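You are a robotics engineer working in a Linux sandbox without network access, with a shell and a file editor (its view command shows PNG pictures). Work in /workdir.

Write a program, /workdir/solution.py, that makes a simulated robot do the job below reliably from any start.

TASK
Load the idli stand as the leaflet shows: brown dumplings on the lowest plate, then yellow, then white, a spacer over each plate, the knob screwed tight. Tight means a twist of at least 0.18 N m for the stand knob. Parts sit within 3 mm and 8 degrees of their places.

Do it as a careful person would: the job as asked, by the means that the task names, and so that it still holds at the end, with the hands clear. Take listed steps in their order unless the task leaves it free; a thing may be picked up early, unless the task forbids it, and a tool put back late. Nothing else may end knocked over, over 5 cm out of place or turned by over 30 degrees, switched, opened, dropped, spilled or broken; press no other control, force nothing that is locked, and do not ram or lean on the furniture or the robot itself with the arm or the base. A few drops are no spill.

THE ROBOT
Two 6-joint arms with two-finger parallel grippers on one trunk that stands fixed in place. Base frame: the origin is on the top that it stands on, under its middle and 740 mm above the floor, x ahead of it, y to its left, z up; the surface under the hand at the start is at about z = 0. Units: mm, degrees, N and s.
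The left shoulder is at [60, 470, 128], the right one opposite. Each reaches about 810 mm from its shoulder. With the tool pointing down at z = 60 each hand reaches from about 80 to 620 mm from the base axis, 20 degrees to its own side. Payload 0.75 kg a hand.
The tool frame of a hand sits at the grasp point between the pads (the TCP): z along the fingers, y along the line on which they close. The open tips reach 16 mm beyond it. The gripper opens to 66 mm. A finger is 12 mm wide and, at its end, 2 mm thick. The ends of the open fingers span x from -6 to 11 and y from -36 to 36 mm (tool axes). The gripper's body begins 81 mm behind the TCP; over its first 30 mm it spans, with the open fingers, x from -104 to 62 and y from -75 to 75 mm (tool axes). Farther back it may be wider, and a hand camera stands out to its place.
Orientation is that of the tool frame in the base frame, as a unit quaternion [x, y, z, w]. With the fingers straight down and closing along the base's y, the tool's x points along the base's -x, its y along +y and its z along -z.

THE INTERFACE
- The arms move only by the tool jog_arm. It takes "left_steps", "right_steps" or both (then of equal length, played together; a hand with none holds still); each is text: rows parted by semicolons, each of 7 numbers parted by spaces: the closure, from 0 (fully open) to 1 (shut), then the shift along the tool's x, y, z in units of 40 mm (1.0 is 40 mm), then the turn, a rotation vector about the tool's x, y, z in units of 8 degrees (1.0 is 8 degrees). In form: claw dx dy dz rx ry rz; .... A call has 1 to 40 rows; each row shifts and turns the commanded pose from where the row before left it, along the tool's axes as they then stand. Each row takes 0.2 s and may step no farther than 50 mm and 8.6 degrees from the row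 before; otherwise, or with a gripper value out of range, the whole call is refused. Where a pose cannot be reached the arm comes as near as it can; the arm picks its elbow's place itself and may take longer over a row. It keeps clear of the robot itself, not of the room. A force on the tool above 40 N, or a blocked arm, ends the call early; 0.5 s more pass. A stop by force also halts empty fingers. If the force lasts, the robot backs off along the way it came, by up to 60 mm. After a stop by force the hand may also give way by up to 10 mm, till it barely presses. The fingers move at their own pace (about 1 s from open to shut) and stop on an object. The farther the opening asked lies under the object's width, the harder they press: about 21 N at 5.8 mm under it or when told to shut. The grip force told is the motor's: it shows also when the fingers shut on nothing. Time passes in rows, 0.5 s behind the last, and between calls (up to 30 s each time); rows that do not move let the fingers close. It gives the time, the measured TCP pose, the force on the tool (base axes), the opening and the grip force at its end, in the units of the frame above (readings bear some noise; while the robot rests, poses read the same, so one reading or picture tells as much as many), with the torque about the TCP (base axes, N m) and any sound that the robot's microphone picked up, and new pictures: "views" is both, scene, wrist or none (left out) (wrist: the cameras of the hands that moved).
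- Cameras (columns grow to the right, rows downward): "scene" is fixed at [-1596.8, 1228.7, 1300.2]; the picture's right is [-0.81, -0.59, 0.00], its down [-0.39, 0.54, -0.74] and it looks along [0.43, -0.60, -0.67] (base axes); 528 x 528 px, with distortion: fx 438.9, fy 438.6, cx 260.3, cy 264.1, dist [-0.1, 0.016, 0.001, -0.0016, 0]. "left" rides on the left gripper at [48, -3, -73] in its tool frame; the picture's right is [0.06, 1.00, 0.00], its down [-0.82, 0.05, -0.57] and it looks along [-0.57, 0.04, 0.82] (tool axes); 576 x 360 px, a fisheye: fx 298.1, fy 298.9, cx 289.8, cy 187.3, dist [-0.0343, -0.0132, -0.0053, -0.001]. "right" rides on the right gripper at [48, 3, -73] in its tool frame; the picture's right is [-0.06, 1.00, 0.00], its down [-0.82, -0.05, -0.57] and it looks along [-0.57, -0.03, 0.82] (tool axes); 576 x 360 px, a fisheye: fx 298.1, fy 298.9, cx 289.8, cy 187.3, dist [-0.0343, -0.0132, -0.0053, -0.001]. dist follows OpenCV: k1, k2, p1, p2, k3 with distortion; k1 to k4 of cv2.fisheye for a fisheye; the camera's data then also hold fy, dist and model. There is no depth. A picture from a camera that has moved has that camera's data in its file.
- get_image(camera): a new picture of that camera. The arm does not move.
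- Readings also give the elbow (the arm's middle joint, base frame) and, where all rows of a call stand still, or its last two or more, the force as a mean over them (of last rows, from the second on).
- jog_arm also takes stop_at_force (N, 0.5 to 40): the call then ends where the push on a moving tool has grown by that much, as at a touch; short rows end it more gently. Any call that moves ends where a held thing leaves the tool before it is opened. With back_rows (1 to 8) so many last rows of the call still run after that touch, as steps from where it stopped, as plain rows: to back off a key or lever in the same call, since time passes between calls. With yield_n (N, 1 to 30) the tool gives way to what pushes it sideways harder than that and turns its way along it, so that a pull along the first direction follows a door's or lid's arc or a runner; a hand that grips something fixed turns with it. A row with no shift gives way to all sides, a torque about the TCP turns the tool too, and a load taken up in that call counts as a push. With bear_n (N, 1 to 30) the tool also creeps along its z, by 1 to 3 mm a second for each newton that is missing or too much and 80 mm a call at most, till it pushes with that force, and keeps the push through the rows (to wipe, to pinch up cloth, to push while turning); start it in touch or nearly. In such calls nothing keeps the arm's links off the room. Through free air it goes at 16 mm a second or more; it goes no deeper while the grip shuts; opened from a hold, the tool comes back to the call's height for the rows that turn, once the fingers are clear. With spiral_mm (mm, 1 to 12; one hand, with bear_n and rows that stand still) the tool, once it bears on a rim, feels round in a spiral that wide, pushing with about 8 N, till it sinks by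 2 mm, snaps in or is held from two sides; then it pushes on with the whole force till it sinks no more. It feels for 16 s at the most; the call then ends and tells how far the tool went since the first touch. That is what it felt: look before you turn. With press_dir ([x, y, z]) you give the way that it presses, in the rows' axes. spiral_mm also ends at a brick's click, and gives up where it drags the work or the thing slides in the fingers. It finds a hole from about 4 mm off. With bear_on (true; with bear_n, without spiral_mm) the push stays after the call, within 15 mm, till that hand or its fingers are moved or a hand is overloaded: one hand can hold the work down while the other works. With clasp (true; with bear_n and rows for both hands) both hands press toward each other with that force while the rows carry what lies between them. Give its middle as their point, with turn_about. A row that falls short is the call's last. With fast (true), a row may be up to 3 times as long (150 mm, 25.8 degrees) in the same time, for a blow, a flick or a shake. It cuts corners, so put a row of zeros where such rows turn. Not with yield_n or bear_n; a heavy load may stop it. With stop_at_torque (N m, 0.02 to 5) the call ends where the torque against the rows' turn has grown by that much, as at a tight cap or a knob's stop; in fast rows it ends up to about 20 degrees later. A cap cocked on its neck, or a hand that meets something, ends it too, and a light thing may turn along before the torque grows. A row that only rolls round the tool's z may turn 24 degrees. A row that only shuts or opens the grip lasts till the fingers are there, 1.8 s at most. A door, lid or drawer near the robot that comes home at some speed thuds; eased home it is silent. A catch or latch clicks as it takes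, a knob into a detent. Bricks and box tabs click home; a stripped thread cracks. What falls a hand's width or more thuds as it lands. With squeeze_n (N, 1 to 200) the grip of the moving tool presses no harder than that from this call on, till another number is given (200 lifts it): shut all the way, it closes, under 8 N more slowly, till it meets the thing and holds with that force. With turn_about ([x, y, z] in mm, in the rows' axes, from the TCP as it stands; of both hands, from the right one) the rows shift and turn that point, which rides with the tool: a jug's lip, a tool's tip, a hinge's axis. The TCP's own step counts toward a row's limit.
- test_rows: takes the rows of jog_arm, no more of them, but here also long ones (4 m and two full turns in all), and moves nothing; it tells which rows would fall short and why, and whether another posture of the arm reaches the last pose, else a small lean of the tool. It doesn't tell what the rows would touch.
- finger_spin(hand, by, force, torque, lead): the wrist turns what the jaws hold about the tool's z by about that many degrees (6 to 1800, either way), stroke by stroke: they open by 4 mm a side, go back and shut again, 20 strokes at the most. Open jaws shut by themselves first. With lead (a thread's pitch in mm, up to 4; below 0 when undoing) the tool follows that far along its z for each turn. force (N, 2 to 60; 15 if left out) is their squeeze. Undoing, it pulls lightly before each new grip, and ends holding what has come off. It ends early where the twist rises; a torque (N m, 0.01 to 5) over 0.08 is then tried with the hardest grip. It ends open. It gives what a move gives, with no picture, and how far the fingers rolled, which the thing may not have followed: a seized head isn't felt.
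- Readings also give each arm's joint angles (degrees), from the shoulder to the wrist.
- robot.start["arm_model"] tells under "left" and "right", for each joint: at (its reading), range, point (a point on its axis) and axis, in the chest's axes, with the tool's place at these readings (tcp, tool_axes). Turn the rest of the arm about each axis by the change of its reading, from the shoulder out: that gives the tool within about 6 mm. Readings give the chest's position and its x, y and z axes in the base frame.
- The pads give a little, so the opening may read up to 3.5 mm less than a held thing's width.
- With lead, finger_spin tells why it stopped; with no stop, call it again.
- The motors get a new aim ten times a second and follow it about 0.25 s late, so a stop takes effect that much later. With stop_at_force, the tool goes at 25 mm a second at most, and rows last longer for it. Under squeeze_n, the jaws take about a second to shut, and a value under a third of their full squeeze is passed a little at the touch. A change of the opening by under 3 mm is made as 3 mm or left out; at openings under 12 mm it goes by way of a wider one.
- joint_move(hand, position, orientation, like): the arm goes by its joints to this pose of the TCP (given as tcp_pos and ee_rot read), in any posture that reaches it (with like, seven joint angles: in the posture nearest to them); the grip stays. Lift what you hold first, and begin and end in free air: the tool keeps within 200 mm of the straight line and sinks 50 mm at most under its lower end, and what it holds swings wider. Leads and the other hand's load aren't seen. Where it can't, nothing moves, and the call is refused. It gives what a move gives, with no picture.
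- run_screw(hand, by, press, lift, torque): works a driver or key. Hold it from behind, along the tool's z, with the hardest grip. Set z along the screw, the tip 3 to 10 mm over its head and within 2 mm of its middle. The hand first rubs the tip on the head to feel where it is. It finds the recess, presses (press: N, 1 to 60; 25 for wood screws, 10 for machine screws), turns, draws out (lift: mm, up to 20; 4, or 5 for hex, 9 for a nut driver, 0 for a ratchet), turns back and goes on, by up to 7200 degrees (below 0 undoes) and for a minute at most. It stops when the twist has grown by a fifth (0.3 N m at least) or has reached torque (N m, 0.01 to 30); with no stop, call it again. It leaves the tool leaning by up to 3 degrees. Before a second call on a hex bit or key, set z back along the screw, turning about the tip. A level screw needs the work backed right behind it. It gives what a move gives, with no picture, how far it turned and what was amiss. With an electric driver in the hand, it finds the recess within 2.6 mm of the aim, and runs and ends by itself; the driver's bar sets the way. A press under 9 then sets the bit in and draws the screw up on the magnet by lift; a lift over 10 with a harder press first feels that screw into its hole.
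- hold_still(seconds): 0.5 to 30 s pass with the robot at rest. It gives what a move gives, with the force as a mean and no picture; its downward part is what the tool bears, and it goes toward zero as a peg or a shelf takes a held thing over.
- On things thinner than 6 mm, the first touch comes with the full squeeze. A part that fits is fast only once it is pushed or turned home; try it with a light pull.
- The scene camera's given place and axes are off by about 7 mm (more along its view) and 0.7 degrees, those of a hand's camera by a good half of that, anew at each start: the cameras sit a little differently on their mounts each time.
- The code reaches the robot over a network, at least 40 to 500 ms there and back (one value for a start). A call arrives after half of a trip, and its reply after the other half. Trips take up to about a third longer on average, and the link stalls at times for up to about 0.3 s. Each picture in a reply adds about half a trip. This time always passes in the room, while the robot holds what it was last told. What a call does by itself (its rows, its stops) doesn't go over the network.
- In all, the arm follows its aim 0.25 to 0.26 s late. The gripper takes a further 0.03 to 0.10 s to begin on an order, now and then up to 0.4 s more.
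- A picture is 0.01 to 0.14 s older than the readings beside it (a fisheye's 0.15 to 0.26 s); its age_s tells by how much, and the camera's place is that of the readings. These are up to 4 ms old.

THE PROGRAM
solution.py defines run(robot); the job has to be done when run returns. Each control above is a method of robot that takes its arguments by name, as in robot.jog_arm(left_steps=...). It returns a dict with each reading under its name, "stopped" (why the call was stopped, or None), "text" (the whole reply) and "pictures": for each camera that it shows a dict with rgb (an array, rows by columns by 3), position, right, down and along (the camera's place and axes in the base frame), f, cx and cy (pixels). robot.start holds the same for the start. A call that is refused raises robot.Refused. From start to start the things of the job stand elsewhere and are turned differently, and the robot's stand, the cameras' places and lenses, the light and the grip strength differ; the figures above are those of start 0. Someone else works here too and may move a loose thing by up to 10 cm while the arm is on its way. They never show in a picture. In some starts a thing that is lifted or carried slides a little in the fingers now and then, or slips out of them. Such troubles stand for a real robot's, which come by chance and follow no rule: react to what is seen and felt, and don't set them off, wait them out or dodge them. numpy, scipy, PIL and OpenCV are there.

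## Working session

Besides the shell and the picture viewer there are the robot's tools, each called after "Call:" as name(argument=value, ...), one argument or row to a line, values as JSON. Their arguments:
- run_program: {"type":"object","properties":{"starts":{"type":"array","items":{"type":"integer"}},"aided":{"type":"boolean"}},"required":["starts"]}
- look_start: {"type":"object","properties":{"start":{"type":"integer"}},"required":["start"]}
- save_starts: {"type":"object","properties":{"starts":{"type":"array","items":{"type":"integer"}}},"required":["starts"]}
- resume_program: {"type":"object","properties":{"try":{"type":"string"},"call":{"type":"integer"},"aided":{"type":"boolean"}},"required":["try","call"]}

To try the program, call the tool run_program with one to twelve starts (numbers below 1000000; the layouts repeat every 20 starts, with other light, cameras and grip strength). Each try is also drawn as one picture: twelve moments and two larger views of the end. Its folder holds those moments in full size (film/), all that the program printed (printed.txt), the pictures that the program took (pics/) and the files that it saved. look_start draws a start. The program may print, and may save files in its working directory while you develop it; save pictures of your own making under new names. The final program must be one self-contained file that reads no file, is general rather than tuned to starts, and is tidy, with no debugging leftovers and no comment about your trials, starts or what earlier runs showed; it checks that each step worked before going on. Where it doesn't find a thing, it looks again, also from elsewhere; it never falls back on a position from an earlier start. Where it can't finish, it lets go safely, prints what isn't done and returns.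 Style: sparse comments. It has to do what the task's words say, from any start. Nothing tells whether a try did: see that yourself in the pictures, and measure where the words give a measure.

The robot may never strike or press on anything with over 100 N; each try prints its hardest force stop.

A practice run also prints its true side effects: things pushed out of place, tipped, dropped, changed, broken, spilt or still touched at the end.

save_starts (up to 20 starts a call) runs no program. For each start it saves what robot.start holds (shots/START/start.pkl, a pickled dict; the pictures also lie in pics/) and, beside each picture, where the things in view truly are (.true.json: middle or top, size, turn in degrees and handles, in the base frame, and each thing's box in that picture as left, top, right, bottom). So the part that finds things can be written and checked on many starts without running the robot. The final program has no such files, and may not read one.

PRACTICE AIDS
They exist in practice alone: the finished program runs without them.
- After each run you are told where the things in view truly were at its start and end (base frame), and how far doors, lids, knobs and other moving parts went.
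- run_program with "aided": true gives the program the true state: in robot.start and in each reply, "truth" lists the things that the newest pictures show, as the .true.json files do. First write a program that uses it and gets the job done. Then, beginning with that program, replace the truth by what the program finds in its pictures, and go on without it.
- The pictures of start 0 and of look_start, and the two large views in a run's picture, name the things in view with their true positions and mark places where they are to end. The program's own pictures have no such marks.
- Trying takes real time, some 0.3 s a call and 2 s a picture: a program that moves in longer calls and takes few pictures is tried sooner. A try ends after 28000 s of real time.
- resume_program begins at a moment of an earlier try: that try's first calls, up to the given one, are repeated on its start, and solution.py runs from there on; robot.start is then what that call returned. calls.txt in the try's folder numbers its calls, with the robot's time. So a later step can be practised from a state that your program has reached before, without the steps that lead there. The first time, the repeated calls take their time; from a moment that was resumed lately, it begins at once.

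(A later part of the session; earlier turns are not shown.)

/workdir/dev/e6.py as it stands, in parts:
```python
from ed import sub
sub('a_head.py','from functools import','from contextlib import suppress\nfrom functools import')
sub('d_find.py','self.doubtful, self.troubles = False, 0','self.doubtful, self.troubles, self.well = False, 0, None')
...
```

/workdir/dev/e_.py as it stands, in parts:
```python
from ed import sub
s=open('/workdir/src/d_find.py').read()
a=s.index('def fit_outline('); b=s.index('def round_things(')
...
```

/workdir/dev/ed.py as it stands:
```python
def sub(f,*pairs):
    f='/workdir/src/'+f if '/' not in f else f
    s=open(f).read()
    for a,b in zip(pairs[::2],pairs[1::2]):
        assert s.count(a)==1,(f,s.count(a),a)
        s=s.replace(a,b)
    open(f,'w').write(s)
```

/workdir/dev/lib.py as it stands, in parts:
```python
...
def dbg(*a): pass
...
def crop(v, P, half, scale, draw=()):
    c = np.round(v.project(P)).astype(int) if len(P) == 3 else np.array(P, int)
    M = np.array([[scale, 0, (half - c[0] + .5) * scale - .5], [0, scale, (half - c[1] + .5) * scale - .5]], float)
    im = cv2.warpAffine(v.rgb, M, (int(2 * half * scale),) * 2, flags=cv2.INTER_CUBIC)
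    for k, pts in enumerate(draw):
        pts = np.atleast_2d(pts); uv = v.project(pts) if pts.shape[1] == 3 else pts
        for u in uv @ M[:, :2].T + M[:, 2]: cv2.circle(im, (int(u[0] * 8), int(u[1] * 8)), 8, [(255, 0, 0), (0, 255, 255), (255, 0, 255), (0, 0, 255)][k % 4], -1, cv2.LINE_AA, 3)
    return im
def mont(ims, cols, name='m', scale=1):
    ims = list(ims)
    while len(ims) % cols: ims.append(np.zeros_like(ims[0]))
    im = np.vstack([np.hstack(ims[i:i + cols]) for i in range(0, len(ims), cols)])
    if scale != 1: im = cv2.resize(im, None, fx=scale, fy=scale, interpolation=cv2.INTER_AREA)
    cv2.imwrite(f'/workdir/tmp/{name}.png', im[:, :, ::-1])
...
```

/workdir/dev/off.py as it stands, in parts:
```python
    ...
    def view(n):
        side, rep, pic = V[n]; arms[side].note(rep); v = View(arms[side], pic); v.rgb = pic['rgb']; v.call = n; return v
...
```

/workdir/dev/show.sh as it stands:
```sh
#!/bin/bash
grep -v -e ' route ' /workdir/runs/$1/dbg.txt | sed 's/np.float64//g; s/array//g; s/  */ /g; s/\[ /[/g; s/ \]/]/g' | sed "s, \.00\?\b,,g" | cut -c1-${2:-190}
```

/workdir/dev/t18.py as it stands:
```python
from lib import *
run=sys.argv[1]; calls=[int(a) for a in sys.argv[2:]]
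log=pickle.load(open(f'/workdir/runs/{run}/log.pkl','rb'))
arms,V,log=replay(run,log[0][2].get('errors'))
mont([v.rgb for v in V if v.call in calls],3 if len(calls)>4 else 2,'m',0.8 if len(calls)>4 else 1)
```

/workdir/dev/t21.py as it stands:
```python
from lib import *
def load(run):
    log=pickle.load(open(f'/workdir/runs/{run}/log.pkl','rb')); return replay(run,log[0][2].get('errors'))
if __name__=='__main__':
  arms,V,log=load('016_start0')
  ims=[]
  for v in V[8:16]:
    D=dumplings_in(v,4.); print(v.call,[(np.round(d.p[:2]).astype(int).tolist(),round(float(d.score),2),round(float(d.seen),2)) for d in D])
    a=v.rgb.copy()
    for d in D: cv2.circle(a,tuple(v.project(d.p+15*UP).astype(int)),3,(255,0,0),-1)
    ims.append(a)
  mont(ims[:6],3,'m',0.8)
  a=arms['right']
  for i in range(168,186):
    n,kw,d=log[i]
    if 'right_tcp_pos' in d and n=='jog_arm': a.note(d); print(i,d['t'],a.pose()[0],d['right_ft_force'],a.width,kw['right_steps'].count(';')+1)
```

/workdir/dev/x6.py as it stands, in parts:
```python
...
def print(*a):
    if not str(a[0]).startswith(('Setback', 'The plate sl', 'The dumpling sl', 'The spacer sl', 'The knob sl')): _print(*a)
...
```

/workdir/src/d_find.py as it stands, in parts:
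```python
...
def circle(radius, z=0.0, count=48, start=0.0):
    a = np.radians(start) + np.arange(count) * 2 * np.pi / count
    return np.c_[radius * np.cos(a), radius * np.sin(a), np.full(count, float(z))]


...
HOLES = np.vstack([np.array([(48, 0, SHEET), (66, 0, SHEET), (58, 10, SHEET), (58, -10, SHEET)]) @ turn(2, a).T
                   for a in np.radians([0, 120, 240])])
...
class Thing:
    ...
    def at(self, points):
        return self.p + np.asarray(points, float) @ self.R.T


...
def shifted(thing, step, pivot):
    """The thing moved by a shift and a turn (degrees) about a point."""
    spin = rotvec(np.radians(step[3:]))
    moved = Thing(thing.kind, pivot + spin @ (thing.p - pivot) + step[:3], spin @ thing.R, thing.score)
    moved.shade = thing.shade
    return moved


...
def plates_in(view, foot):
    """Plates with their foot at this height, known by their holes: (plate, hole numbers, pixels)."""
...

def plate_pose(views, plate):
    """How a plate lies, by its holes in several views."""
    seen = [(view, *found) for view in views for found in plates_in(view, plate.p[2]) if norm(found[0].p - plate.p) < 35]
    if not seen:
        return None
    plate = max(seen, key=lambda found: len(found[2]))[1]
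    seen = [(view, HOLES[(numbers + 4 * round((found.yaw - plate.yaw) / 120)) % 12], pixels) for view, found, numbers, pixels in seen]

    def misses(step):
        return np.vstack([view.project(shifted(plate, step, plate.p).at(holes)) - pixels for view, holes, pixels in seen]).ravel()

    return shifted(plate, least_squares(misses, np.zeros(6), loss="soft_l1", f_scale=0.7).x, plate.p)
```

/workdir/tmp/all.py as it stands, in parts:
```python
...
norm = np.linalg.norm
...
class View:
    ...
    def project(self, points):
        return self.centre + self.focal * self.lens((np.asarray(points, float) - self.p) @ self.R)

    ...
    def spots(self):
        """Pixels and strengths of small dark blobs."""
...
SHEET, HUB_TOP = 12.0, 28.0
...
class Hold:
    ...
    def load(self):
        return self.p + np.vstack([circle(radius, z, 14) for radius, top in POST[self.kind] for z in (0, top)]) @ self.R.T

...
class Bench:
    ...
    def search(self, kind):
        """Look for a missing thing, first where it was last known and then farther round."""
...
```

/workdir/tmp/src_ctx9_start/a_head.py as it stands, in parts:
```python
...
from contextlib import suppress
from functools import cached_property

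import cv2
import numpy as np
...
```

```bash
cd /workdir/dev; timeout 200 python3 t18.py 050_start314 $(python3 - <<'E'
import pickle
log=pickle.load(open('/workdir/runs/050_start314/log.pkl','rb'))
c=[i for i,(n,kw,d) in enumerate(log) if n=='get_image' and (463<=i<=479 or 699<=i<=711)]
print(*c)
E
); ./show.sh 050_start315 200 | grep -A60 -m1 "INJECT spacer" | grep -v -e creep -e 'close in' -e settle | head -50
```

```text
392 583.4 INJECT spacer [443.22 -201.44 92.23]
392 583.4 SETBACK injected drop 
397 590.7 sight left plate [-0.63 0.17 0.] 0.61 1.00 88.19 11 -1.02 T(0.6 -0.2 0.0 y-0 t0)
397 590.7 SNAP 397 5
410 611.0 small 0.90
410 611.0 examine spacer [449.07 -224.65 4.5] 3 [451.77 -214.31 13.9] 4.40 90.00 -95.68 0.90 [4.44 0.23 -0.83] T(-0.3 0.3 -0.9 t90)
410 611.0 SNAP 410 5
413 615.7 sight right plate [-0.19 0.26 0.] 0.78 1.00 88.15 12 0.24 T(0.1 -0.3 0.0 y-0 t0)
415 617.6 sight left plate [-0.48 -0.09 0.] 0.61 1.00 88.15 11 -1.04 T(0.6 -0.2 0.0 y-0 t0)
415 617.6 inspect [-0.85 0.07 0.] 0.64 1.00 brown off -1.2 0.8 z 42 tilt 0
415 617.6 inspect [1.08 0.65 0.] 0.74 1.00 brown off 0.8 0.3 z 42 tilt 0
415 617.6 inspect [-0.11 0.37 0.] 0.80 1.00 brown off -0.6 -0.0 z 42 tilt 0
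415 617.6 choose right spacer 12.78 15.40 -60.00 55.00 30
420 627.0 refind spacer [0.39 -1.14 0.] 0.84 1.00 T(-0.3 1.2 0.0 t0)
420 627.0 SETBACK the spacer beside it is new there 
425 635.1 sight left plate [-0.44 -0.14 0.] 0.60 1.00 88.18 11 -0.93 T(0.6 -0.2 0.0 y-0 t0)
425 635.1 SNAP 425 5
435 652.9 small 0.85
435 652.9 examine spacer [444.67 -285.5 4.5] 3 [445.22 -295.76 13.35] 3.85 90.00 84.84 0.85 [4.38 0.23 -0.86] T(0.1 -0.1 -0.3 t90)
435 652.9 prune spacer [474.56 -289.17 4.] [0.88 0.85 0.91]
435 652.9 prune spacer [474.05 -342.81 4.] [0.87 0.88 0.88]
435 652.9 prune spacer [451.77 -214.31 13.9] [0.25 0.28 0.27]
435 652.9 SNAP 435 5
438 657.9 sight right plate [-0.1 -0.3 0.] 0.79 1.00 88.09 12 0.12 T(0.2 0.0 0.0 y-0 t0)
440 659.5 sight left plate [-0.25 0.15 0.] 0.61 1.00 88.28 11 -1.34 T(0.5 -0.1 0.0 y-0 t0)
440 659.5 inspect [-0.48 -0.24 0.] 0.60 1.00 brown off -1.2 0.8 z 42 tilt 0
440 659.5 inspect [1.14 0.6 0.] 0.75 1.00 brown off 0.8 0.3 z 42 tilt 0
440 659.5 inspect [-0.05 0.38 0.] 0.80 1.00 brown off -0.6 -0.0 z 42 tilt 0
440 659.5 choose right spacer -inf -inf -220.00 -220.00 33
440 659.5 SETBACK the right hand has no good grip on the spacer 
445 666.9 sight left plate [-0.42 0.29 0.] 0.62 1.00 88.12 11 -0.91 T(0.6 -0.3 0.0 y-0 t0)
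445 666.9 SNAP 445 5
448 670.1 sight right plate [0.05 0.23 0.] 0.78 1.00 88.08 12 0.02 T(0.2 -0.2 0.0 y-0 t0)
450 672.0 sight left plate [-0.49 0.06 0.] 0.61 1.00 88.09 11 -0.87 T(0.6 -0.3 0.0 y-0 t0)
450 672.0 inspect [-0.91 -0.23 0.] 0.68 1.00 brown off -1.2 0.8 z 42 tilt 0
450 672.0 inspect [1.11 0.48 0.] 0.75 1.00 brown off 0.8 0.3 z 42 tilt 0
450 672.0 inspect [-0.05 0.38 0.] 0.81 1.00 brown off -0.6 -0.0 z 42 tilt 0
450 672.0 choose right spacer 13.58 15.40 70.00 55.00 30
454 678.0 refind spacer [0.85 0.2 0.] 0.90 1.00 T(-0.7 -0.2 0.0 t0)
467 694.1 shut 16.80 [0.65 0.61 0.23]
470 697.1 inhand spacer [0.19 -0.01 0.01] [-0. 0.57 -0.] 0.87 0.87 T(-0.6 -0.4 0.1 t0)
474 703.9 inhand spacer [-0.11 0.15 -0.1] [0. -0.14 -0.] 0.78 0.78 T(-0.3 -0.0 0.4 t1)
476 705.6 sight left plate [-0.46 0.04 0.] 0.61 1.00 88.14 11 -0.97 T(0.6 -0.3 0.0 y-0 t0)
476 705.6 watch 0.04
479 710.4 probe 14 [0.16 0.99 1.57] 175.60 T(0.0 -0.2 0.4 t0) T(0.2 0.8 0.0 t0)
481 711.6 sight left plate [-0.44 0.09 0.] 0.61 1.00 88.11 11 -0.89 T(0.6 -0.3 0.0 y-0 t0)
481 711.6 watch 0.06
482 713.8 down [0.8 0.99 1.26]
483 716.1 down [1. 0.39 2.48]
484 717.5 leave spacer [1.27 1.03 0.31] miss [1.23 1.08 2.79] T(-0.1 -0.3 -0.3 t1)
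```

View /workdir/tmp/m.png

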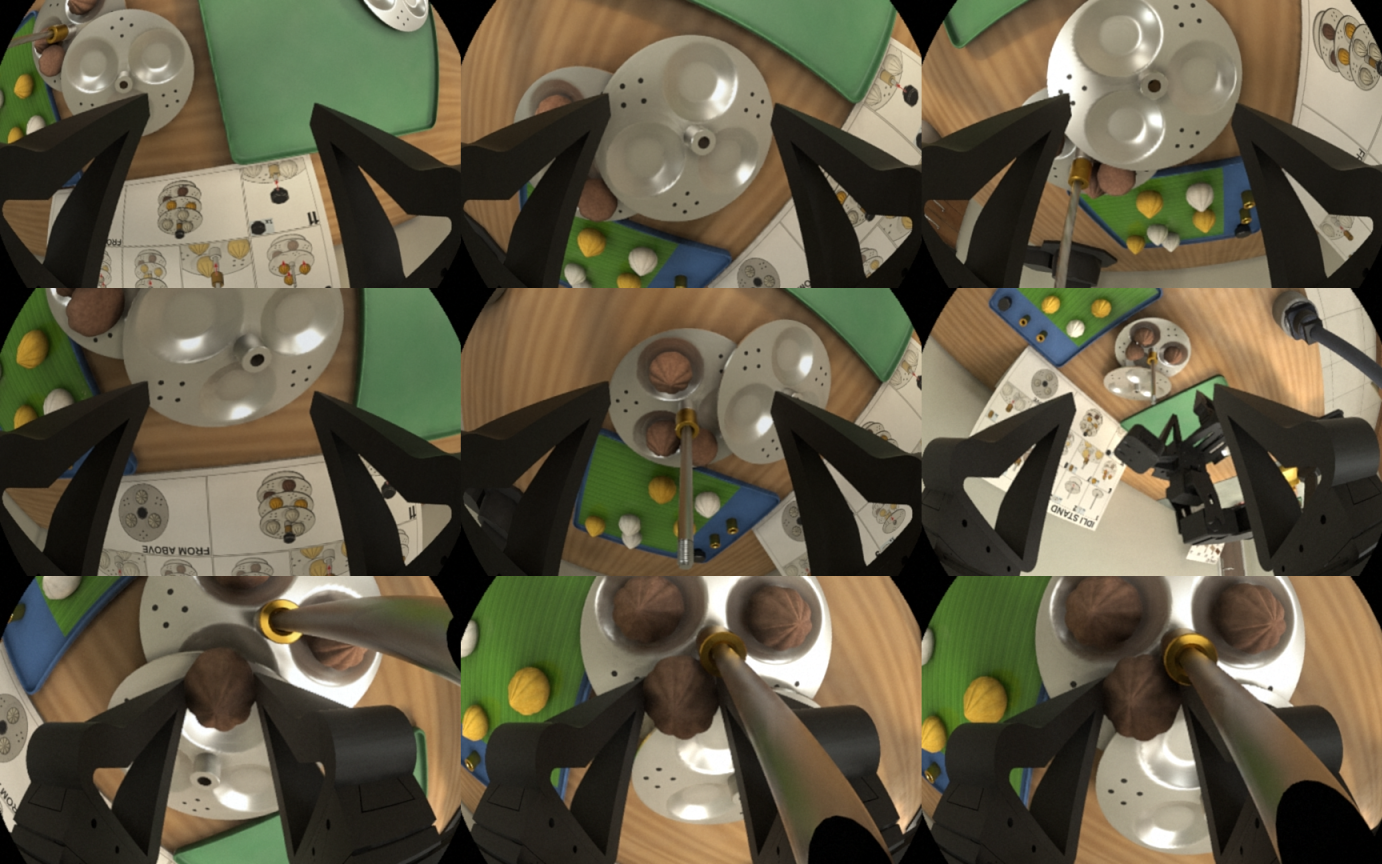

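```bash
cd /workdir/dev; ./show.sh 050_start315 200 | awk '$1>484' | grep -E "spacer|SETBACK|INJECT|SNAP" | grep -v -e 'close in' -e inhand | head -60; cat t37.py | head -30
```

```text
488 723.5 on rod spacer [1.17 0.77 -0.71] 0.70 1.00 30.58 [0. 0.26 -0.8] T(-0.0 0.0 0.7 t0)
488 723.5 SNAP 488 6
518 767.1 INJECT plate [346.45 2.12 195.84]
518 767.1 SETBACK injected drop 
524 775.8 SNAP 524 6
536 793.4 SNAP 536 6
560 822.0 SETBACK there is no free way for the left hand 
576 850.2 SNAP 576 6
585 864.7 SNAP 585 6
635 936.2 SNAP 635 7
665 983.3 INJECT dumpling [345.59 -81.16 222.33]
665 983.3 SETBACK injected drop 
669 988.0 SNAP 669 7
689 1027.4 SNAP 689 7
719 1072.6 SNAP 719 7
735 1102.6 SNAP 735 7
793 1189.8 SNAP 793 8
827 1244.2 SNAP 827 9
856 1289.6 SNAP 856 9
866 1309.7 SNAP 866 9
919 1380.3 SNAP 919 10
919 1380.3 stand up spacer 90.00 84.84 -inf -220.00 -46 [474.38 -232.92 4.] -220.00 -46
919 1380.3 SETBACK the fallen spacer can't be taken 
924 1389.9 SNAP 924 10
930 1396.7 choose right spacer -inf -inf -220.00 -220.00 33
930 1396.7 SETBACK the right hand has no good grip on the spacer 
934 1402.1 SNAP 934 10
939 1406.9 choose right spacer -inf -inf -220.00 -220.00 33
939 1406.9 SETBACK the right hand has no good grip on the spacer 
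943 1412.2 SNAP 943 10
943 1412.2 stand up spacer 90.00 84.84 -inf -220.00 -46 [474.38 -232.92 4.] -220.00 -46
943 1412.2 SETBACK the fallen spacer can't be taken 
947 1419.4 SNAP 947 10
947 1419.4 stand up spacer 90.00 84.84 -inf -220.00 -46 [474.38 -232.92 4.] -220.00 -46
947 1419.4 SETBACK the fallen spacer can't be taken 
951 1426.6 SNAP 951 10
956 1431.4 choose right spacer -inf -inf -220.00 -220.00 33
956 1431.4 SETBACK the right hand has no good grip on the spacer 
960 1436.8 SNAP 960 10
965 1441.6 choose right spacer -inf -inf -220.00 -220.00 33
965 1441.6 SETBACK the right hand has no good grip on the spacer 
969 1446.8 SNAP 969 10
969 1446.8 stand up spacer 90.00 84.84 -inf -220.00 -46 [474.38 -232.92 4.] -220.00 -46
969 1446.8 SETBACK the fallen spacer can't be taken 
973 1453.9 SNAP 973 10
973 1453.9 stand up spacer 90.00 84.84 -inf -220.00 -46 [474.38 -232.92 4.] -220.00 -46
973 1453.9 SETBACK the fallen spacer can't be taken 
977 1461.1 SNAP 977 10
982 1465.9 choose right spacer -inf -inf -220.00 -220.00 33
982 1465.9 SETBACK the right hand has no good grip on the spacer 
986 1471.3 SNAP 986 10
991 1476.0 choose right spacer -inf -inf -220.00 -220.00 33
991 1476.0 SETBACK the right hand has no good grip on the spacer 
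995 1481.5 SNAP 995 10
995 1481.5 stand up spacer 90.00 84.84 -inf -220.00 -46 [474.38 -232.92 4.] -220.00 -46
995 1481.5 SETBACK the fallen spacer can't be taken 
999 1488.7 SNAP 999 10
999 1488.7 stand up spacer 90.00 84.84 -inf -220.00 -46 [474.38 -232.92 4.] -220.00 -46
999 1488.7 SETBACK the fallen spacer can't be taken 
1003 1495.8 SNAP 1003 10
from t21 import *
import base64
def job_from(run,call=None):
    S=pickle.load(open(f'/workdir/runs/{run}/snaps.pkl','rb')); call=call or max(S)
    s=pickle.loads(S[call]); log=pickle.load(open(f'/workdir/runs/{run}/log.pkl','rb'))
    job=Job(FakeRobot(log[0][2])); vars(job).update(s['state'])
    def th(d):
        t=Thing(d['kind'],d['p']); vars(t).update(d); return t
    job.loose,job.stack,job.places=([th(d) for d in s[k]] for k in ('loose','stack','places'))
    for a in (job.left,job.right):
        vars(a).update(s['arms'][a.side]); a.q=a.goal
    return job,sorted(S)
if __name__=='__main__':
  for run in ('030_start100','030_start101','030_start102','030_start107'):
    job,calls=job_from(run)
    job,_=job_from(run,calls[min(len(calls)-1,1)])
    job.stack=job.stack[:1]
    for p in (job.stack[0].p.copy(),(280,-20,0),(300,-80,0),(380,-120,0)):
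      job.stack[0].p[:]=p
      out=[]
      for arm in (job.left,job.right):
        o=job.other(arm); o.q=o.joints(PARK[o.side])
        st=job.viewpoint(arm,job.top.p,0,22,480); q=arm.joints(st)
        out.append((st.round(),np.degrees(q[:3]).round(),round(job.room(arm).clearance(arm,arm.joints(PARK[arm.side]),hand_points(66))[0])))
      job.left.q=job.left.joints(out[0][0])
      dbg=lambda *a: print(*a)
      print(run,np.round(p),out,job.best_yaw())
```

```bash
cd /workdir/dev; cp -r ../src ../tmp/src_ctx10_start; cat lib.py | head -60; cat t21.py | head -30; cat ed.py; for k in plate spacer knob dumpling; do echo $k; grep -h "inhand $k" ../runs/04*/dbg.txt | sed 's/.*\] \([0-9.]*\) \([0-9.]*\) T.*/\1/' | sort -n | awk '{a[NR]=$1} END{print NR, a[1],a[2],a[3],a[4],a[5],a[int(NR*0.05)],a[int(NR/2)]}'; done; grep -l "examine plate" ../runs/*/dbg.txt
```

```text
import sys, glob, pickle, os
import numpy as np, cv2
np.set_printoptions(precision=2, suppress=True, linewidth=170)
_src = ''.join(open(f).read() for f in sorted(glob.glob('/workdir/src/*.py')))
open('/workdir/tmp/all.py', 'w').write(_src)
def dbg(*a): pass
tr = seated = lambda *a: ''
exec(compile(_src, '/workdir/tmp/all.py', 'exec'))
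class FakeRobot:
    def __init__(s, start): s.start = start
def replay(run, cals=None):
    """-> arms, [(call index, View, truth)]"""
    log = pickle.load(open(f'/workdir/runs/{run}/log.pkl', 'rb'))
    arms = {n: Arm(FakeRobot(log[0][2]), n) for n in ('left', 'right')}; out = []; truth = None
    if cals:
        for n in arms: arms[n].errors = cals[n].copy()
    for i, (n, kw, d) in enumerate(log):
        truth = d.get('truth') or truth
        if 'left_tcp_pos' in d:
            for a in arms.values(): a.note(d)
        for c, p in (d.get('pictures') or {}).items():
            if c != 'scene' and n != 'start':
                v = View(arms[c], p); v.rgb = p['rgb']; v.call = i; v.truth = truth; v.pic = p; out.append(v)
    return arms, out, log
def crop(v, P, half, scale, draw=()):
    c = np.round(v.project(P)).astype(int) if len(P) == 3 else np.array(P, int)
    M = np.array([[scale, 0, (half - c[0] + .5) * scale - .5], [0, scale, (half - c[1] + .5) * scale - .5]], float)
    im = cv2.warpAffine(v.rgb, M, (int(2 * half * scale),) * 2, flags=cv2.INTER_CUBIC)
    for k, pts in enumerate(draw):
        pts = np.atleast_2d(pts); uv = v.project(pts) if pts.shape[1] == 3 else pts
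        for u in uv @ M[:, :2].T + M[:, 2]: cv2.circle(im, (int(u[0] * 8), int(u[1] * 8)), 8, [(255, 0, 0), (0, 255, 255), (255, 0, 255), (0, 0, 255)][k % 4], -1, cv2.LINE_AA, 3)
    return im
def mont(ims, cols, name='m', scale=1):
    ims = list(ims)
    while len(ims) % cols: ims.append(np.zeros_like(ims[0]))
    im = np.vstack([np.hstack(ims[i:i + cols]) for i in range(0, len(ims), cols)])
    if scale != 1: im = cv2.resize(im, None, fx=scale, fy=scale, interpolation=cv2.INTER_AREA)
    cv2.imwrite(f'/workdir/tmp/{name}.png', im[:, :, ::-1])
def circ(c, r, n=24):
    a = np.linspace(0, 2 * np.pi, n, endpoint=False); return np.array(c, float) + r * np.c_[np.cos(a), np.sin(a), 0 * a]
import json
def truth0(start):
    out={}
    for f in glob.glob(f'/workdir/shots/{start%20}/pics/*.true.json'):
        d=json.load(open(f))
        for t in (d if isinstance(d,list) else d.get('things',d)): out[(t['name'],tuple(t['centre']))]=t
    return list(out.values())
from lib import *
def load(run):
    log=pickle.load(open(f'/workdir/runs/{run}/log.pkl','rb')); return replay(run,log[0][2].get('errors'))
if __name__=='__main__':
  arms,V,log=load('016_start0')
  ims=[]
  for v in V[8:16]:
    D=dumplings_in(v,4.); print(v.call,[(np.round(d.p[:2]).astype(int).tolist(),round(float(d.score),2),round(float(d.seen),2)) for d in D])
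    a=v.rgb.copy()
    for d in D: cv2.circle(a,tuple(v.project(d.p+15*UP).astype(int)),3,(255,0,0),-1)
    ims.append(a)
  mont(ims[:6],3,'m',0.8)
  a=arms['right']
  for i in range(168,186):
    n,kw,d=log[i]
    if 'right_tcp_pos' in d and n=='jog_arm': a.note(d); print(i,d['t'],a.pose()[0],d['right_ft_force'],a.width,kw['right_steps'].count(';')+1)
def sub(f,*pairs):
    f='/workdir/src/'+f if '/' not in f else f
    s=open(f).read()
    for a,b in zip(pairs[::2],pairs[1::2]):
        assert s.count(a)==1,(f,s.count(a),a)
        s=s.replace(a,b)
    open(f,'w').write(s)
plate
266 0.45 0.45 0.45 0.45 0.45 0.48 0.58
spacer
159 0.64 0.65 0.68 0.68 0.69 0.70 0.78
knob
75 0.57 0.58 0.61 0.63 0.64 0.61 0.73
dumpling
396 0.38 0.38 0.39 0.39 0.40 0.43 0.61
../runs/031_start112/dbg.txt
../runs/033_start106/dbg.txt
../runs/033_start110/dbg.txt
../runs/034_start115/dbg.txt
../runs/034_start117/dbg.txt
../runs/034_start118/dbg.txt
../runs/036_start122/dbg.txt
../runs/036_start125/dbg.txt
../runs/036_start127/dbg.txt
../runs/036_start128/dbg.txt
../runs/050_start313/dbg.txt
../runs/050_start314/dbg.txt
../runs/050_start315/dbg.txt
../runs/050_start316/dbg.txt
```

```bash
cd /workdir/dev; for r in $(grep -l "examine plate" ../runs/*/dbg.txt | cut -d/ -f3); do echo $r; ./show.sh $r 200 | grep -E "examine plate"; done; cat ../src/c_view.py | sed -n 1,133p
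```

```text
031_start112
304 422.5 examine plate [440.1 263.92 4.] 3 [440.31 263.98 4.28] 4.28 0.29 -253.86 12 [0. 0. 0.] T(-0.1 -0.7 -0.3 y-0 t0)
033_start106
444 589.2 examine plate [242.74 363.94 4.] 3 [243.01 363.52 4.01] 4.01 0.11 -266.74 12 [0. 0. 0.] T(0.0 -0.1 -0.0 y0 t0)
033_start110
264 397.6 examine plate [389.08 296.32 4.] 3
276 415.6 examine plate [387.19 231.82 4.] 3 [387.4 232.02 3.75] 3.75 0.28 -267.18 12 [0. 0. 0.] T(0.0 0.4 0.3 y-0 t0)
034_start115
106 191.8 examine plate [302.89 102.99 4.] 3 [302.81 102.3 3.8] 3.80 0.17 -134.03 12 [0. 0. 0.] T(0.2 0.6 0.2 y0 t0)
034_start117
107 154.7 examine plate [286.53 75.9 4.] 3 [282.81 77.27 -2.56] -2.56 6.46 -207.24 9 [0. 0. 0.] T(1.1 -0.8 13.7 y-1 t13)
136 202.0 examine plate [282.81 77.27 -2.56] 3 [283.38 78.08 -1.6] -1.60 3.59 -207.52 9 [0. 0. 0.] T(1.1 -1.0 12.6 y-1 t13)
166 261.0 examine plate [394.06 257.34 4.] 3
178 276.9 examine plate [338.1 192.45 4.] 3 [338.08 192.45 4.06] 4.06 0.21 -140.99 12 [0. 0. 0.] T(-0.6 0.2 -0.1 y-0 t0)
626 880.7 examine plate [283.38 78.08 -1.6] 3 [288.97 78.38 5.06] 5.06 7.47 14.71 8 [0. 0. 0.] T(-0.8 -0.5 0.1 y1 t8)
034_start118
 89 138.1 examine plate [273.83 92.98 4.] 3 [274.1 93.68 12.] 12.00 8.26 32.57 12 [0. 0. 0.] T(0.2 0.1 0.1 y1 t9)
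036_start122
114 163.9 examine plate [301.25 49.62 4.] 3 [300.83 49.09 4.55] 4.55 8.02 -226.43 12 [0. 0. 0.] T(-0.3 -0.4 0.6 y-0 t8)
163 237.3 examine plate [296.57 210.86 6.04] 3 [296.63 210.88 4.1] 4.10 0.14 -2.85 12 [0. 0. 0.] T(0.3 0.0 -0.1 y0 t0)
036_start125
459 699.2 examine plate [292.78 150.84 4.] 3 [292.22 150.72 8.92] 8.92 7.97 -201.68 12 [0. 0. 0.] T(-0.6 0.4 0.2 y-0 t8)
036_start127
302 450.9 examine plate [372.83 161.52 4.] 3 [373.04 161.33 3.99] 3.99 0.07 -17.35 12 [0. 0. 0.] T(-0.8 -0.3 0.0 y-1 t0)
036_start128
302 452.9 examine plate [387.19 174.97 4.] 3 [387.49 174.95 3.36] 3.36 0.16 -160.78 12 [0. 0. 0.] T(-0.8 -0.3 0.6 y-0 t0)
050_start313
762 984.9 examine plate [251.51 123.46 4.] 3 [253.44 123.09 15.27] 15.27 8.95 -258.47 12 [0. 0. 0.] T(-0.9 -1.0 -0.1 y-1 t9)
905 1168.0 examine plate [255.01 231.34 6.05] 3 [254.54 230.97 4.07] 4.07 0.03 -152.06 12 [0. 0. 0.] T(-0.1 0.1 -0.1 y-1 t0)
050_start314
473 689.9 examine plate [375.44 -19.99 4.] 3 [376.28 -17.47 -0.57] -0.57 7.18 25.77 7 [0. 0. 0.] T(3.1 5.7 19.7 y-2 t22)
050_start315
536 793.4 examine plate [359.46 29.74 4.] 3 [358.66 30.9 12.56] 12.56 8.97 2.22 12 [0. 0. 0.] T(0.3 0.7 0.6 y0 t9)
585 864.7 examine plate [441.32 195.62 5.75] 3 [440.41 195.81 3.91] 3.91 0.09 -95.95 12 [0. 0. 0.] T(-0.3 -0.4 0.1 y0 t0)
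050_start316
785 1036.2 examine plate [252.03 299.9 4.] 3 [252.14 299.8 3.78] 3.78 0.19 -253.52 12 [0. 0. 0.] T(0.6 0.1 0.2 y-0 t0)


# ---------------------------------------------------------------- pictures

def slab(*corners):
    return np.array([(x, y, z) for x, ys, z in corners for y in ys], float)


FINGERTIP = slab((7.8, (0.4, 1.6), 16), (-2.5, (0.4, 1.6), 16), (12.1, (2.9, 12.5), -6), (-10, (2.6, 9.4), -6))
FINGER = [slab((7.8, (0.4, 1.6), 16), (-2.5, (0.4, 1.6), 16), (16.4, (5.4, 23.4), -28), (-27, (7.6, 27), -56)),
          slab((16.4, (5.4, 23.4), -28), (26.1, (7, 30), -45.6), (21.2, (7, 36), -58.7), (-27, (7.6, 27), -56), (-6, (4, 40), -75))]


class View:
    """A hand camera's picture, with the geometry to go between pixels and the base frame."""

    def __init__(self, arm, picture):
        self.arm, self.q, self.width = arm, arm.q, arm.width
        self.given_focal = np.array([picture["f"], picture["fy"]], float)
        self.middle = np.array([picture["cx"], picture["cy"]], float)
        self.dist = np.array(picture["dist"], float)
        axes = Rotation.from_matrix(np.stack([picture["right"], picture["down"], picture["along"]], 1)).as_matrix()
        self.mount_p = arm.read_R.T @ (np.array(picture["position"], float) - arm.read_p)
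        self.mount_R = arm.read_R.T @ axes
        r, g, b = cv2.split(np.log(np.asarray(picture["rgb"], np.float32)[..., :3] + 16))
        self.image = cv2.merge([(r + g + b) / 3, r - g, b - g])
        self.update()

    def update(self):
        errors = self.arm.errors
        self.tool_p, self.tool_R = self.arm.pose(self.q)
        self.p = self.tool_p + self.tool_R @ (self.mount_p + errors[25:28])
        self.R = self.tool_R @ rotvec(np.radians(errors[28:31])) @ self.mount_R
        self.centre, self.focal = self.middle + errors[31:33], self.given_focal * (1 + errors[33] / 100)
        self.__dict__.pop("clear", None)

    def bend(self, angle):
        a = angle * angle
        return 1 + a * (self.dist[0] + a * (self.dist[1] + a * (self.dist[2] + a * self.dist[3])))

    def lens(self, local):
        r = np.hypot(local[..., 0], local[..., 1]) + 1e-9
        angle = np.minimum(np.arctan2(r, local[..., 2]), 1.5)
        return local[..., :2] * (angle * self.bend(angle) / r)[..., None]

    def project(self, points):
        return self.centre + self.focal * self.lens((np.asarray(points, float) - self.p) @ self.R)

    def rays(self, pixels):
        xy = (np.asarray(pixels, float) - self.centre) / self.focal
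        r = angle = norm(xy, axis=-1) + 1e-9
        for _ in range(8):
            angle = r / self.bend(angle)
        return np.concatenate([xy * (np.sin(angle) / r)[..., None], np.cos(angle)[..., None]], -1) @ self.R.T

    def on_level(self, pixels, z):
        rays = self.rays(pixels)
        return self.p + rays * ((z - self.p[2]) / np.minimum(rays[..., 2:], -0.02))

    def both_fingers(self, pieces):
        return [(piece + [0, self.width / 2, 0]) * [1, sign, 1] for piece in pieces for sign in (1, -1)]

    @cached_property
    def clear(self):
        """Where the picture is free of the fingers."""
        clear = np.zeros(self.image.shape[:2], np.uint8)
        cv2.circle(clear, tuple(int(v) for v in self.middle), 286, 1, -1)
        for piece in self.both_fingers(FINGER):
            points = outline(self, Thing("finger", self.tool_p, self.tool_R), [piece], 240)[0]
            cv2.fillPoly(clear, [np.int32(self.project(points).round())], 0)
        return cv2.erode(clear, np.ones((7, 7), np.uint8), borderValue=0).astype(np.float32)

    def hide(self, things):
        """Count what these things cover as unseen."""
        for thing in things:
            pixels = np.int32(self.project(outline(self, thing, OUTLINE[thing.kind][:1])[0]).round())
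            cv2.fillPoly(self.clear, [pixels], 0)
            cv2.polylines(self.clear, [pixels], True, 0, 11)
        return self

    def pick(self, pixels, image=None):
        """The picture's values at these pixels, and whether each is in free view."""
        flat = np.clip(pixels, -9, 999).astype(np.float32).reshape(-1, 2)
        count = len(flat)
        flat = np.pad(flat, ((0, -count % 256), (0, 0))).reshape(-1, 256, 2)
        image = self.image if image is None else image
        values = cv2.remap(image, flat, None, cv2.INTER_LINEAR, borderMode=cv2.BORDER_REPLICATE)
        seen = cv2.remap(self.clear, flat, None, cv2.INTER_LINEAR) > 0.99
        shape = pixels.shape[:-1]
        return values.reshape(flat.size // 2, -1)[:count].reshape(shape + (-1,)), seen.ravel()[:count].reshape(shape)

    def sample(self, points):
        return self.pick(self.project(points))

    def edges(self, blur):
        """The colour gradient's structure tensor: xx - yy, 2 xy and xx + yy."""
        smooth = cv2.GaussianBlur(self.image, (0, 0), blur) * np.float32([1.0, 1.6, 0.8])
        dx, dy = cv2.Sobel(smooth, -1, 1, 0) * (blur / 8), cv2.Sobel(smooth, -1, 0, 1) * (blur / 8)
        xx, xy, yy = (dx * dx).sum(2), (dx * dy).sum(2), (dy * dy).sum(2)
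        return cv2.merge([xx - yy, 2 * xy, xx + yy])

    @cached_property
    def fine_edges(self):
        return self.edges(0.9)

    @cached_property
    def edge_ways(self):
        tensor = cv2.GaussianBlur(self.edges(1.2), (0, 0), 1.2)
        return tensor[..., :2] / (tensor[..., 2:] + 0.03**2)

    @cached_property
    def line_ways(self):
        smooth = cv2.GaussianBlur(self.image[..., 0], (0, 0), 1.1)
        xx, yy, xy = (cv2.Sobel(smooth, -1, i, j) / 4 for i, j in ((2, 0), (0, 2), (1, 1)))
        tensor = cv2.GaussianBlur(cv2.merge([(xx - yy) * (xx + yy), 2 * xy * (xx + yy), xx * xx + yy * yy + 2 * xy * xy]), (0, 0), 1.5)
        return tensor[..., :2] / (tensor[..., 2:] + 0.004**2)

    @cached_property
    def spots(self):
        """Pixels and strengths of small dark blobs."""
        layers = []
        for blur in (1.0, 1.5, 2.2, 3.3, 5.0):
            smooth = cv2.GaussianBlur(self.image[..., 0], (0, 0), blur)
            xx, yy, xy = (cv2.Sobel(smooth, -1, i, j) / 4 for i, j in ((2, 0), (0, 2), (1, 1)))
            layers.append(((xx + yy) / 2 - np.hypot((xx - yy) / 2, xy)) * blur**2)
        layers = np.array(layers)
        best = layers.max(0)
        v, u = np.nonzero((best == cv2.dilate(best, np.ones((5, 5)))) & (best > 0.04) & (self.clear > 0))
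        k = layers[:, v, u].argmax(0)
        top = best[v, u]
        shift = [np.clip((a - b) / (2 * (a + b - 2 * top) - 1e-9), -1, 1)
                 for a, b in ((layers[k, v, u - 1], layers[k, v, u + 1]), (layers[k, v - 1, u], layers[k, v + 1, u]))]
        return np.c_[u + shift[0], v + shift[1]], top
```

```bash
cd /workdir/dev; cat > /tmp/e1.py <<'E'
from ed import sub
s=open('/workdir/src/d_find.py').read()
i=s.index('def plate_pose(')
s=s[:i]+'''def lay_on_holes(plate, matches):
    """The plate shifted and tilted so that its holes meet their pixels; a match is a view, hole numbers and pixels."""
    def misses(step):
        holes = shifted(plate, step, plate.p).at(HOLES)
        return np.concatenate([0.01 * step] + [(view.project(holes[numbers]) - pixels).ravel() for view, numbers, pixels in matches])

    fit = shifted(plate, least_squares(misses, np.zeros(6), loss="soft_l1", f_scale=0.7, max_nfev=30).x, plate.p)
    fit.score = sum(len(numbers) for _, numbers, _ in matches)
    return fit


def plate_pose(views, plate):
    """How a plate lies or leans, by its holes in several views."""
    seen = [(found, view, numbers, pixels) for view in views for rise in (0, 18)
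            for found, numbers, pixels in plates_in(view, plate.p[2] + rise) if norm((found.p - plate.p)[:2]) < 35]
    if not seen:
        return None
    flat, *first = max(seen, key=lambda sighting: sighting[0].score)
    fits = []
    for tilt in [np.zeros(3), *circle(25, 0, 4)]:
        fit = lay_on_holes(shifted(flat, np.r_[0, 0, 0, tilt], flat.p), [first])
        for limit in (9, 4, 2):
            gaps = [norm(view.project(fit.at(HOLES))[:, None] - view.spots[0], axis=-1) for view in views]
            hits = [np.nonzero(gap.min(1) < limit)[0] for gap in gaps]
            fit = lay_on_holes(fit, [(view, hit, view.spots[0][gap.argmin(1)[hit]]) for view, gap, hit in zip(views, gaps, hits)])
        fits.append(fit)
    return max(fits, key=lambda fit: fit.score)
'''
open('/workdir/src/d_find.py','w').write(s)
E
PYTHONPATH=. python3 /tmp/e1.py; cat > t90.py <<'E'
from t21 import *
import time,re
for run,calls in [('034_start117',[107,136,626]),('034_start118',[89]),('036_start122',[114,163]),('036_start125',[459]),('050_start313',[762,905]),('050_start314',[473]),('050_start315',[536,585]),('050_start316',[785])]:
    try: arms,V,log=load(run)
    except Exception as e: print(run,e); continue
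    txt=open(f'/workdir/runs/{run}/dbg.txt').read()
    for c in calls:
        p=np.array(re.search(r'\n *%d .*examine plate \[([^\]]*)\]'%c,txt).group(1).split(),float)
        vs=[v for v in V if v.call<=c][-3:]
        t0=time.time(); f=plate_pose(vs,Thing('plate',p))
        T=min((t for v in vs for t in v.truth if 'plate' in t['name']),key=lambda t:norm(np.array(t['centre'])-p))
        print(run,c,f and (f.at([0,0,14]),round(f.tilt,1),f.score),T['centre'],T['tilt'],round(time.time()-t0,1))
    del V,log
E
timeout 500 python3 t90.py
```

```text
034_start117 107 (array([285.8 ,  77.4 ,  23.55]), np.float64(11.8), 16) [286.0, 79.0, 25.0] 13 0.2
034_start117 136 (array([285.6 ,  77.27,  23.76]), np.float64(12.1), 18) [286.0, 79.0, 25.0] 13 0.2
034_start117 626 (array([289.04,  76.57,  23.28]), np.float64(1.3), 25) [289.0, 78.0, 19.0] 8 0.2
034_start118 89 (array([273.97,  95.67,  25.96]), np.float64(8.5), 36) [270.0, 93.0, 26.0] 9 0.1
036_start122 114 (array([302.41,  50.25,  18.66]), np.float64(7.6), 36) [304.0, 52.0, 19.0] 8 0.1
036_start122 163 (array([296.66, 210.87,  18.1 ]), np.float64(0.1), 36) [298.0, 213.0, 18.0] 0 0.1
036_start125 459 (array([293.18, 152.35,  22.49]), np.float64(8.4), 35) [294.0, 155.0, 23.0] 8 0.1
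050_start313 762 (array([252.27, 124.91,  29.01]), np.float64(8.9), 34) [251.0, 124.0, 29.0] 9 0.1
050_start313 905 (array([254.54, 230.97,  18.07]), np.float64(0.0), 36) [254.0, 231.0, 18.0] 0 0.1
050_start314 473 (array([378.44, -11.09,  32.34]), np.float64(22.1), 32) [389.0, -12.0, 33.0] 22 0.2
050_start315 536 (array([358.66,  33.07,  26.31]), np.float64(8.8), 36) [359.0, 34.0, 27.0] 9 0.1
050_start315 585 (array([440.41, 195.79,  17.91]), np.float64(0.1), 36) [440.0, 196.0, 18.0] 0 0.1
050_start316 785 (array([252.16, 299.84,  17.78]), np.float64(0.2), 36) [251.0, 306.0, 18.0] 0 0.1
```

```bash
cd /workdir/dev; cat > t91.py <<'E'
from t21 import *
arms,V,log=load('034_start117')
vs=[v for v in V if v.call<=626][-3:]
plate=Thing('plate',[283.38,78.08,-1.6])
seen = [(found, view, numbers, pixels) for view in vs for rise in (0, 18)
            for found, numbers, pixels in plates_in(view, plate.p[2] + rise) if norm((found.p - plate.p)[:2]) < 35]
print([(s[0].p,s[0].score,s[1].call) for s in seen])
f=plate_pose(vs,plate)
mont([crop(v,f.p,130,1.7,[f.at(HOLES),f.at(circle(76,SHEET))]) for v in vs],3)
E
timeout 500 python3 t91.py
```

```text
[(array([290.05,  74.77,  -1.6 ]), np.int64(8), 620), (array([287.94,  79.04,  16.4 ]), np.int64(8), 620), (array([286.72,  72.56,  -1.6 ]), np.int64(8), 623), (array([290.45,  80.7 ,  16.4 ]), np.int64(9), 623), (array([293.27,  74.82,  -1.6 ]), np.int64(8), 626), (array([284.21,  78.47,  16.4 ]), np.int64(9), 626)]
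```

View /workdir/tmp/m.png

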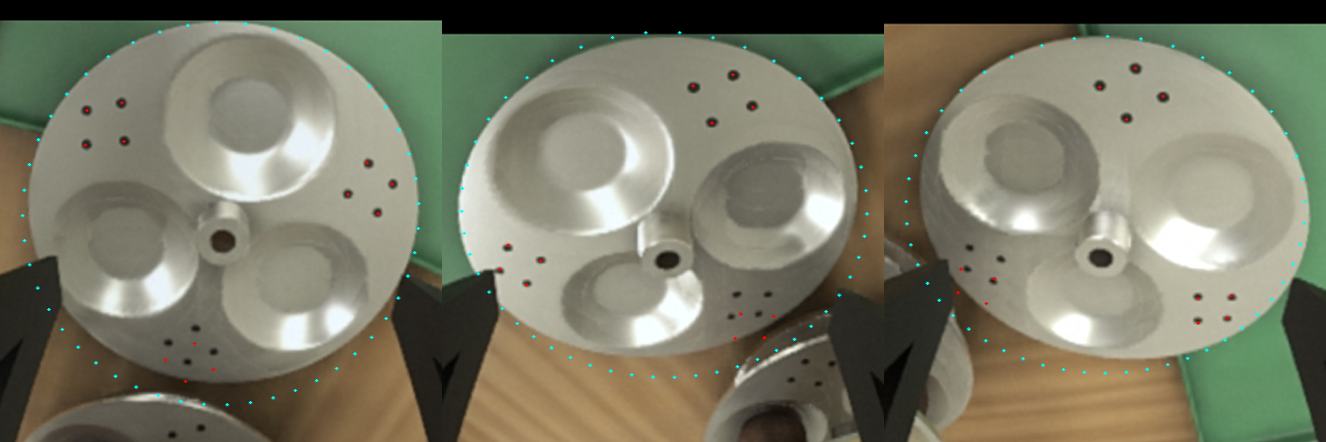

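```bash
cd /workdir/dev; cat > /tmp/e2.py <<'E'
from ed import sub
sub('d_find.py','''    if not seen:
        return None
    flat, *first = max(seen, key=lambda sighting: sighting[0].score)
    fits = []
    for tilt in [np.zeros(3), *circle(25, 0, 4)]:
''','''    fits = []
    for (flat, *first), tilt in product(seen, circle(20, 0, 3)):
''','''    return max(fits, key=lambda fit: fit.score)
''','''    return max(fits, key=lambda fit: fit.score, default=None)
''')
sub('a_head.py','from functools import cached_property\n','from functools import cached_property\nfrom itertools import product\n')
E
PYTHONPATH=. python3 /tmp/e2.py; timeout 500 python3 t90.py
```

```text
034_start117 107 (array([285.77,  77.12,  24.6 ]), np.float64(13.2), 36) [286.0, 79.0, 25.0] 13 0.4
034_start117 136 (array([285.61,  77.1 ,  24.52]), np.float64(13.2), 36) [286.0, 79.0, 25.0] 13 0.4
034_start117 626 (array([289.01,  76.48,  18.74]), np.float64(7.7), 36) [289.0, 78.0, 19.0] 8 0.4
034_start118 89 (array([273.97,  95.67,  25.96]), np.float64(8.5), 36) [270.0, 93.0, 26.0] 9 0.3
036_start122 114 (array([302.41,  50.25,  18.66]), np.float64(7.6), 36) [304.0, 52.0, 19.0] 8 0.3
036_start122 163 (array([296.66, 210.87,  18.1 ]), np.float64(0.1), 36) [298.0, 213.0, 18.0] 0 0.2
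036_start125 459 (array([293.18, 152.35,  22.49]), np.float64(8.4), 35) [294.0, 155.0, 23.0] 8 0.4
050_start313 762 (array([252.27, 124.91,  29.01]), np.float64(8.9), 34) [251.0, 124.0, 29.0] 9 0.3
050_start313 905 (array([254.54, 230.97,  18.07]), np.float64(0.0), 36) [254.0, 231.0, 18.0] 0 0.2
050_start314 473 (array([378.44, -11.09,  32.34]), np.float64(22.1), 32) [389.0, -12.0, 33.0] 22 0.2
050_start315 536 (array([358.66,  33.07,  26.31]), np.float64(8.8), 36) [359.0, 34.0, 27.0] 9 0.3
050_start315 585 (array([440.41, 195.79,  17.91]), np.float64(0.1), 36) [440.0, 196.0, 18.0] 0 0.2
050_start316 785 (array([252.16, 299.84,  17.78]), np.float64(0.2), 36) [251.0, 306.0, 18.0] 0 0.2
```

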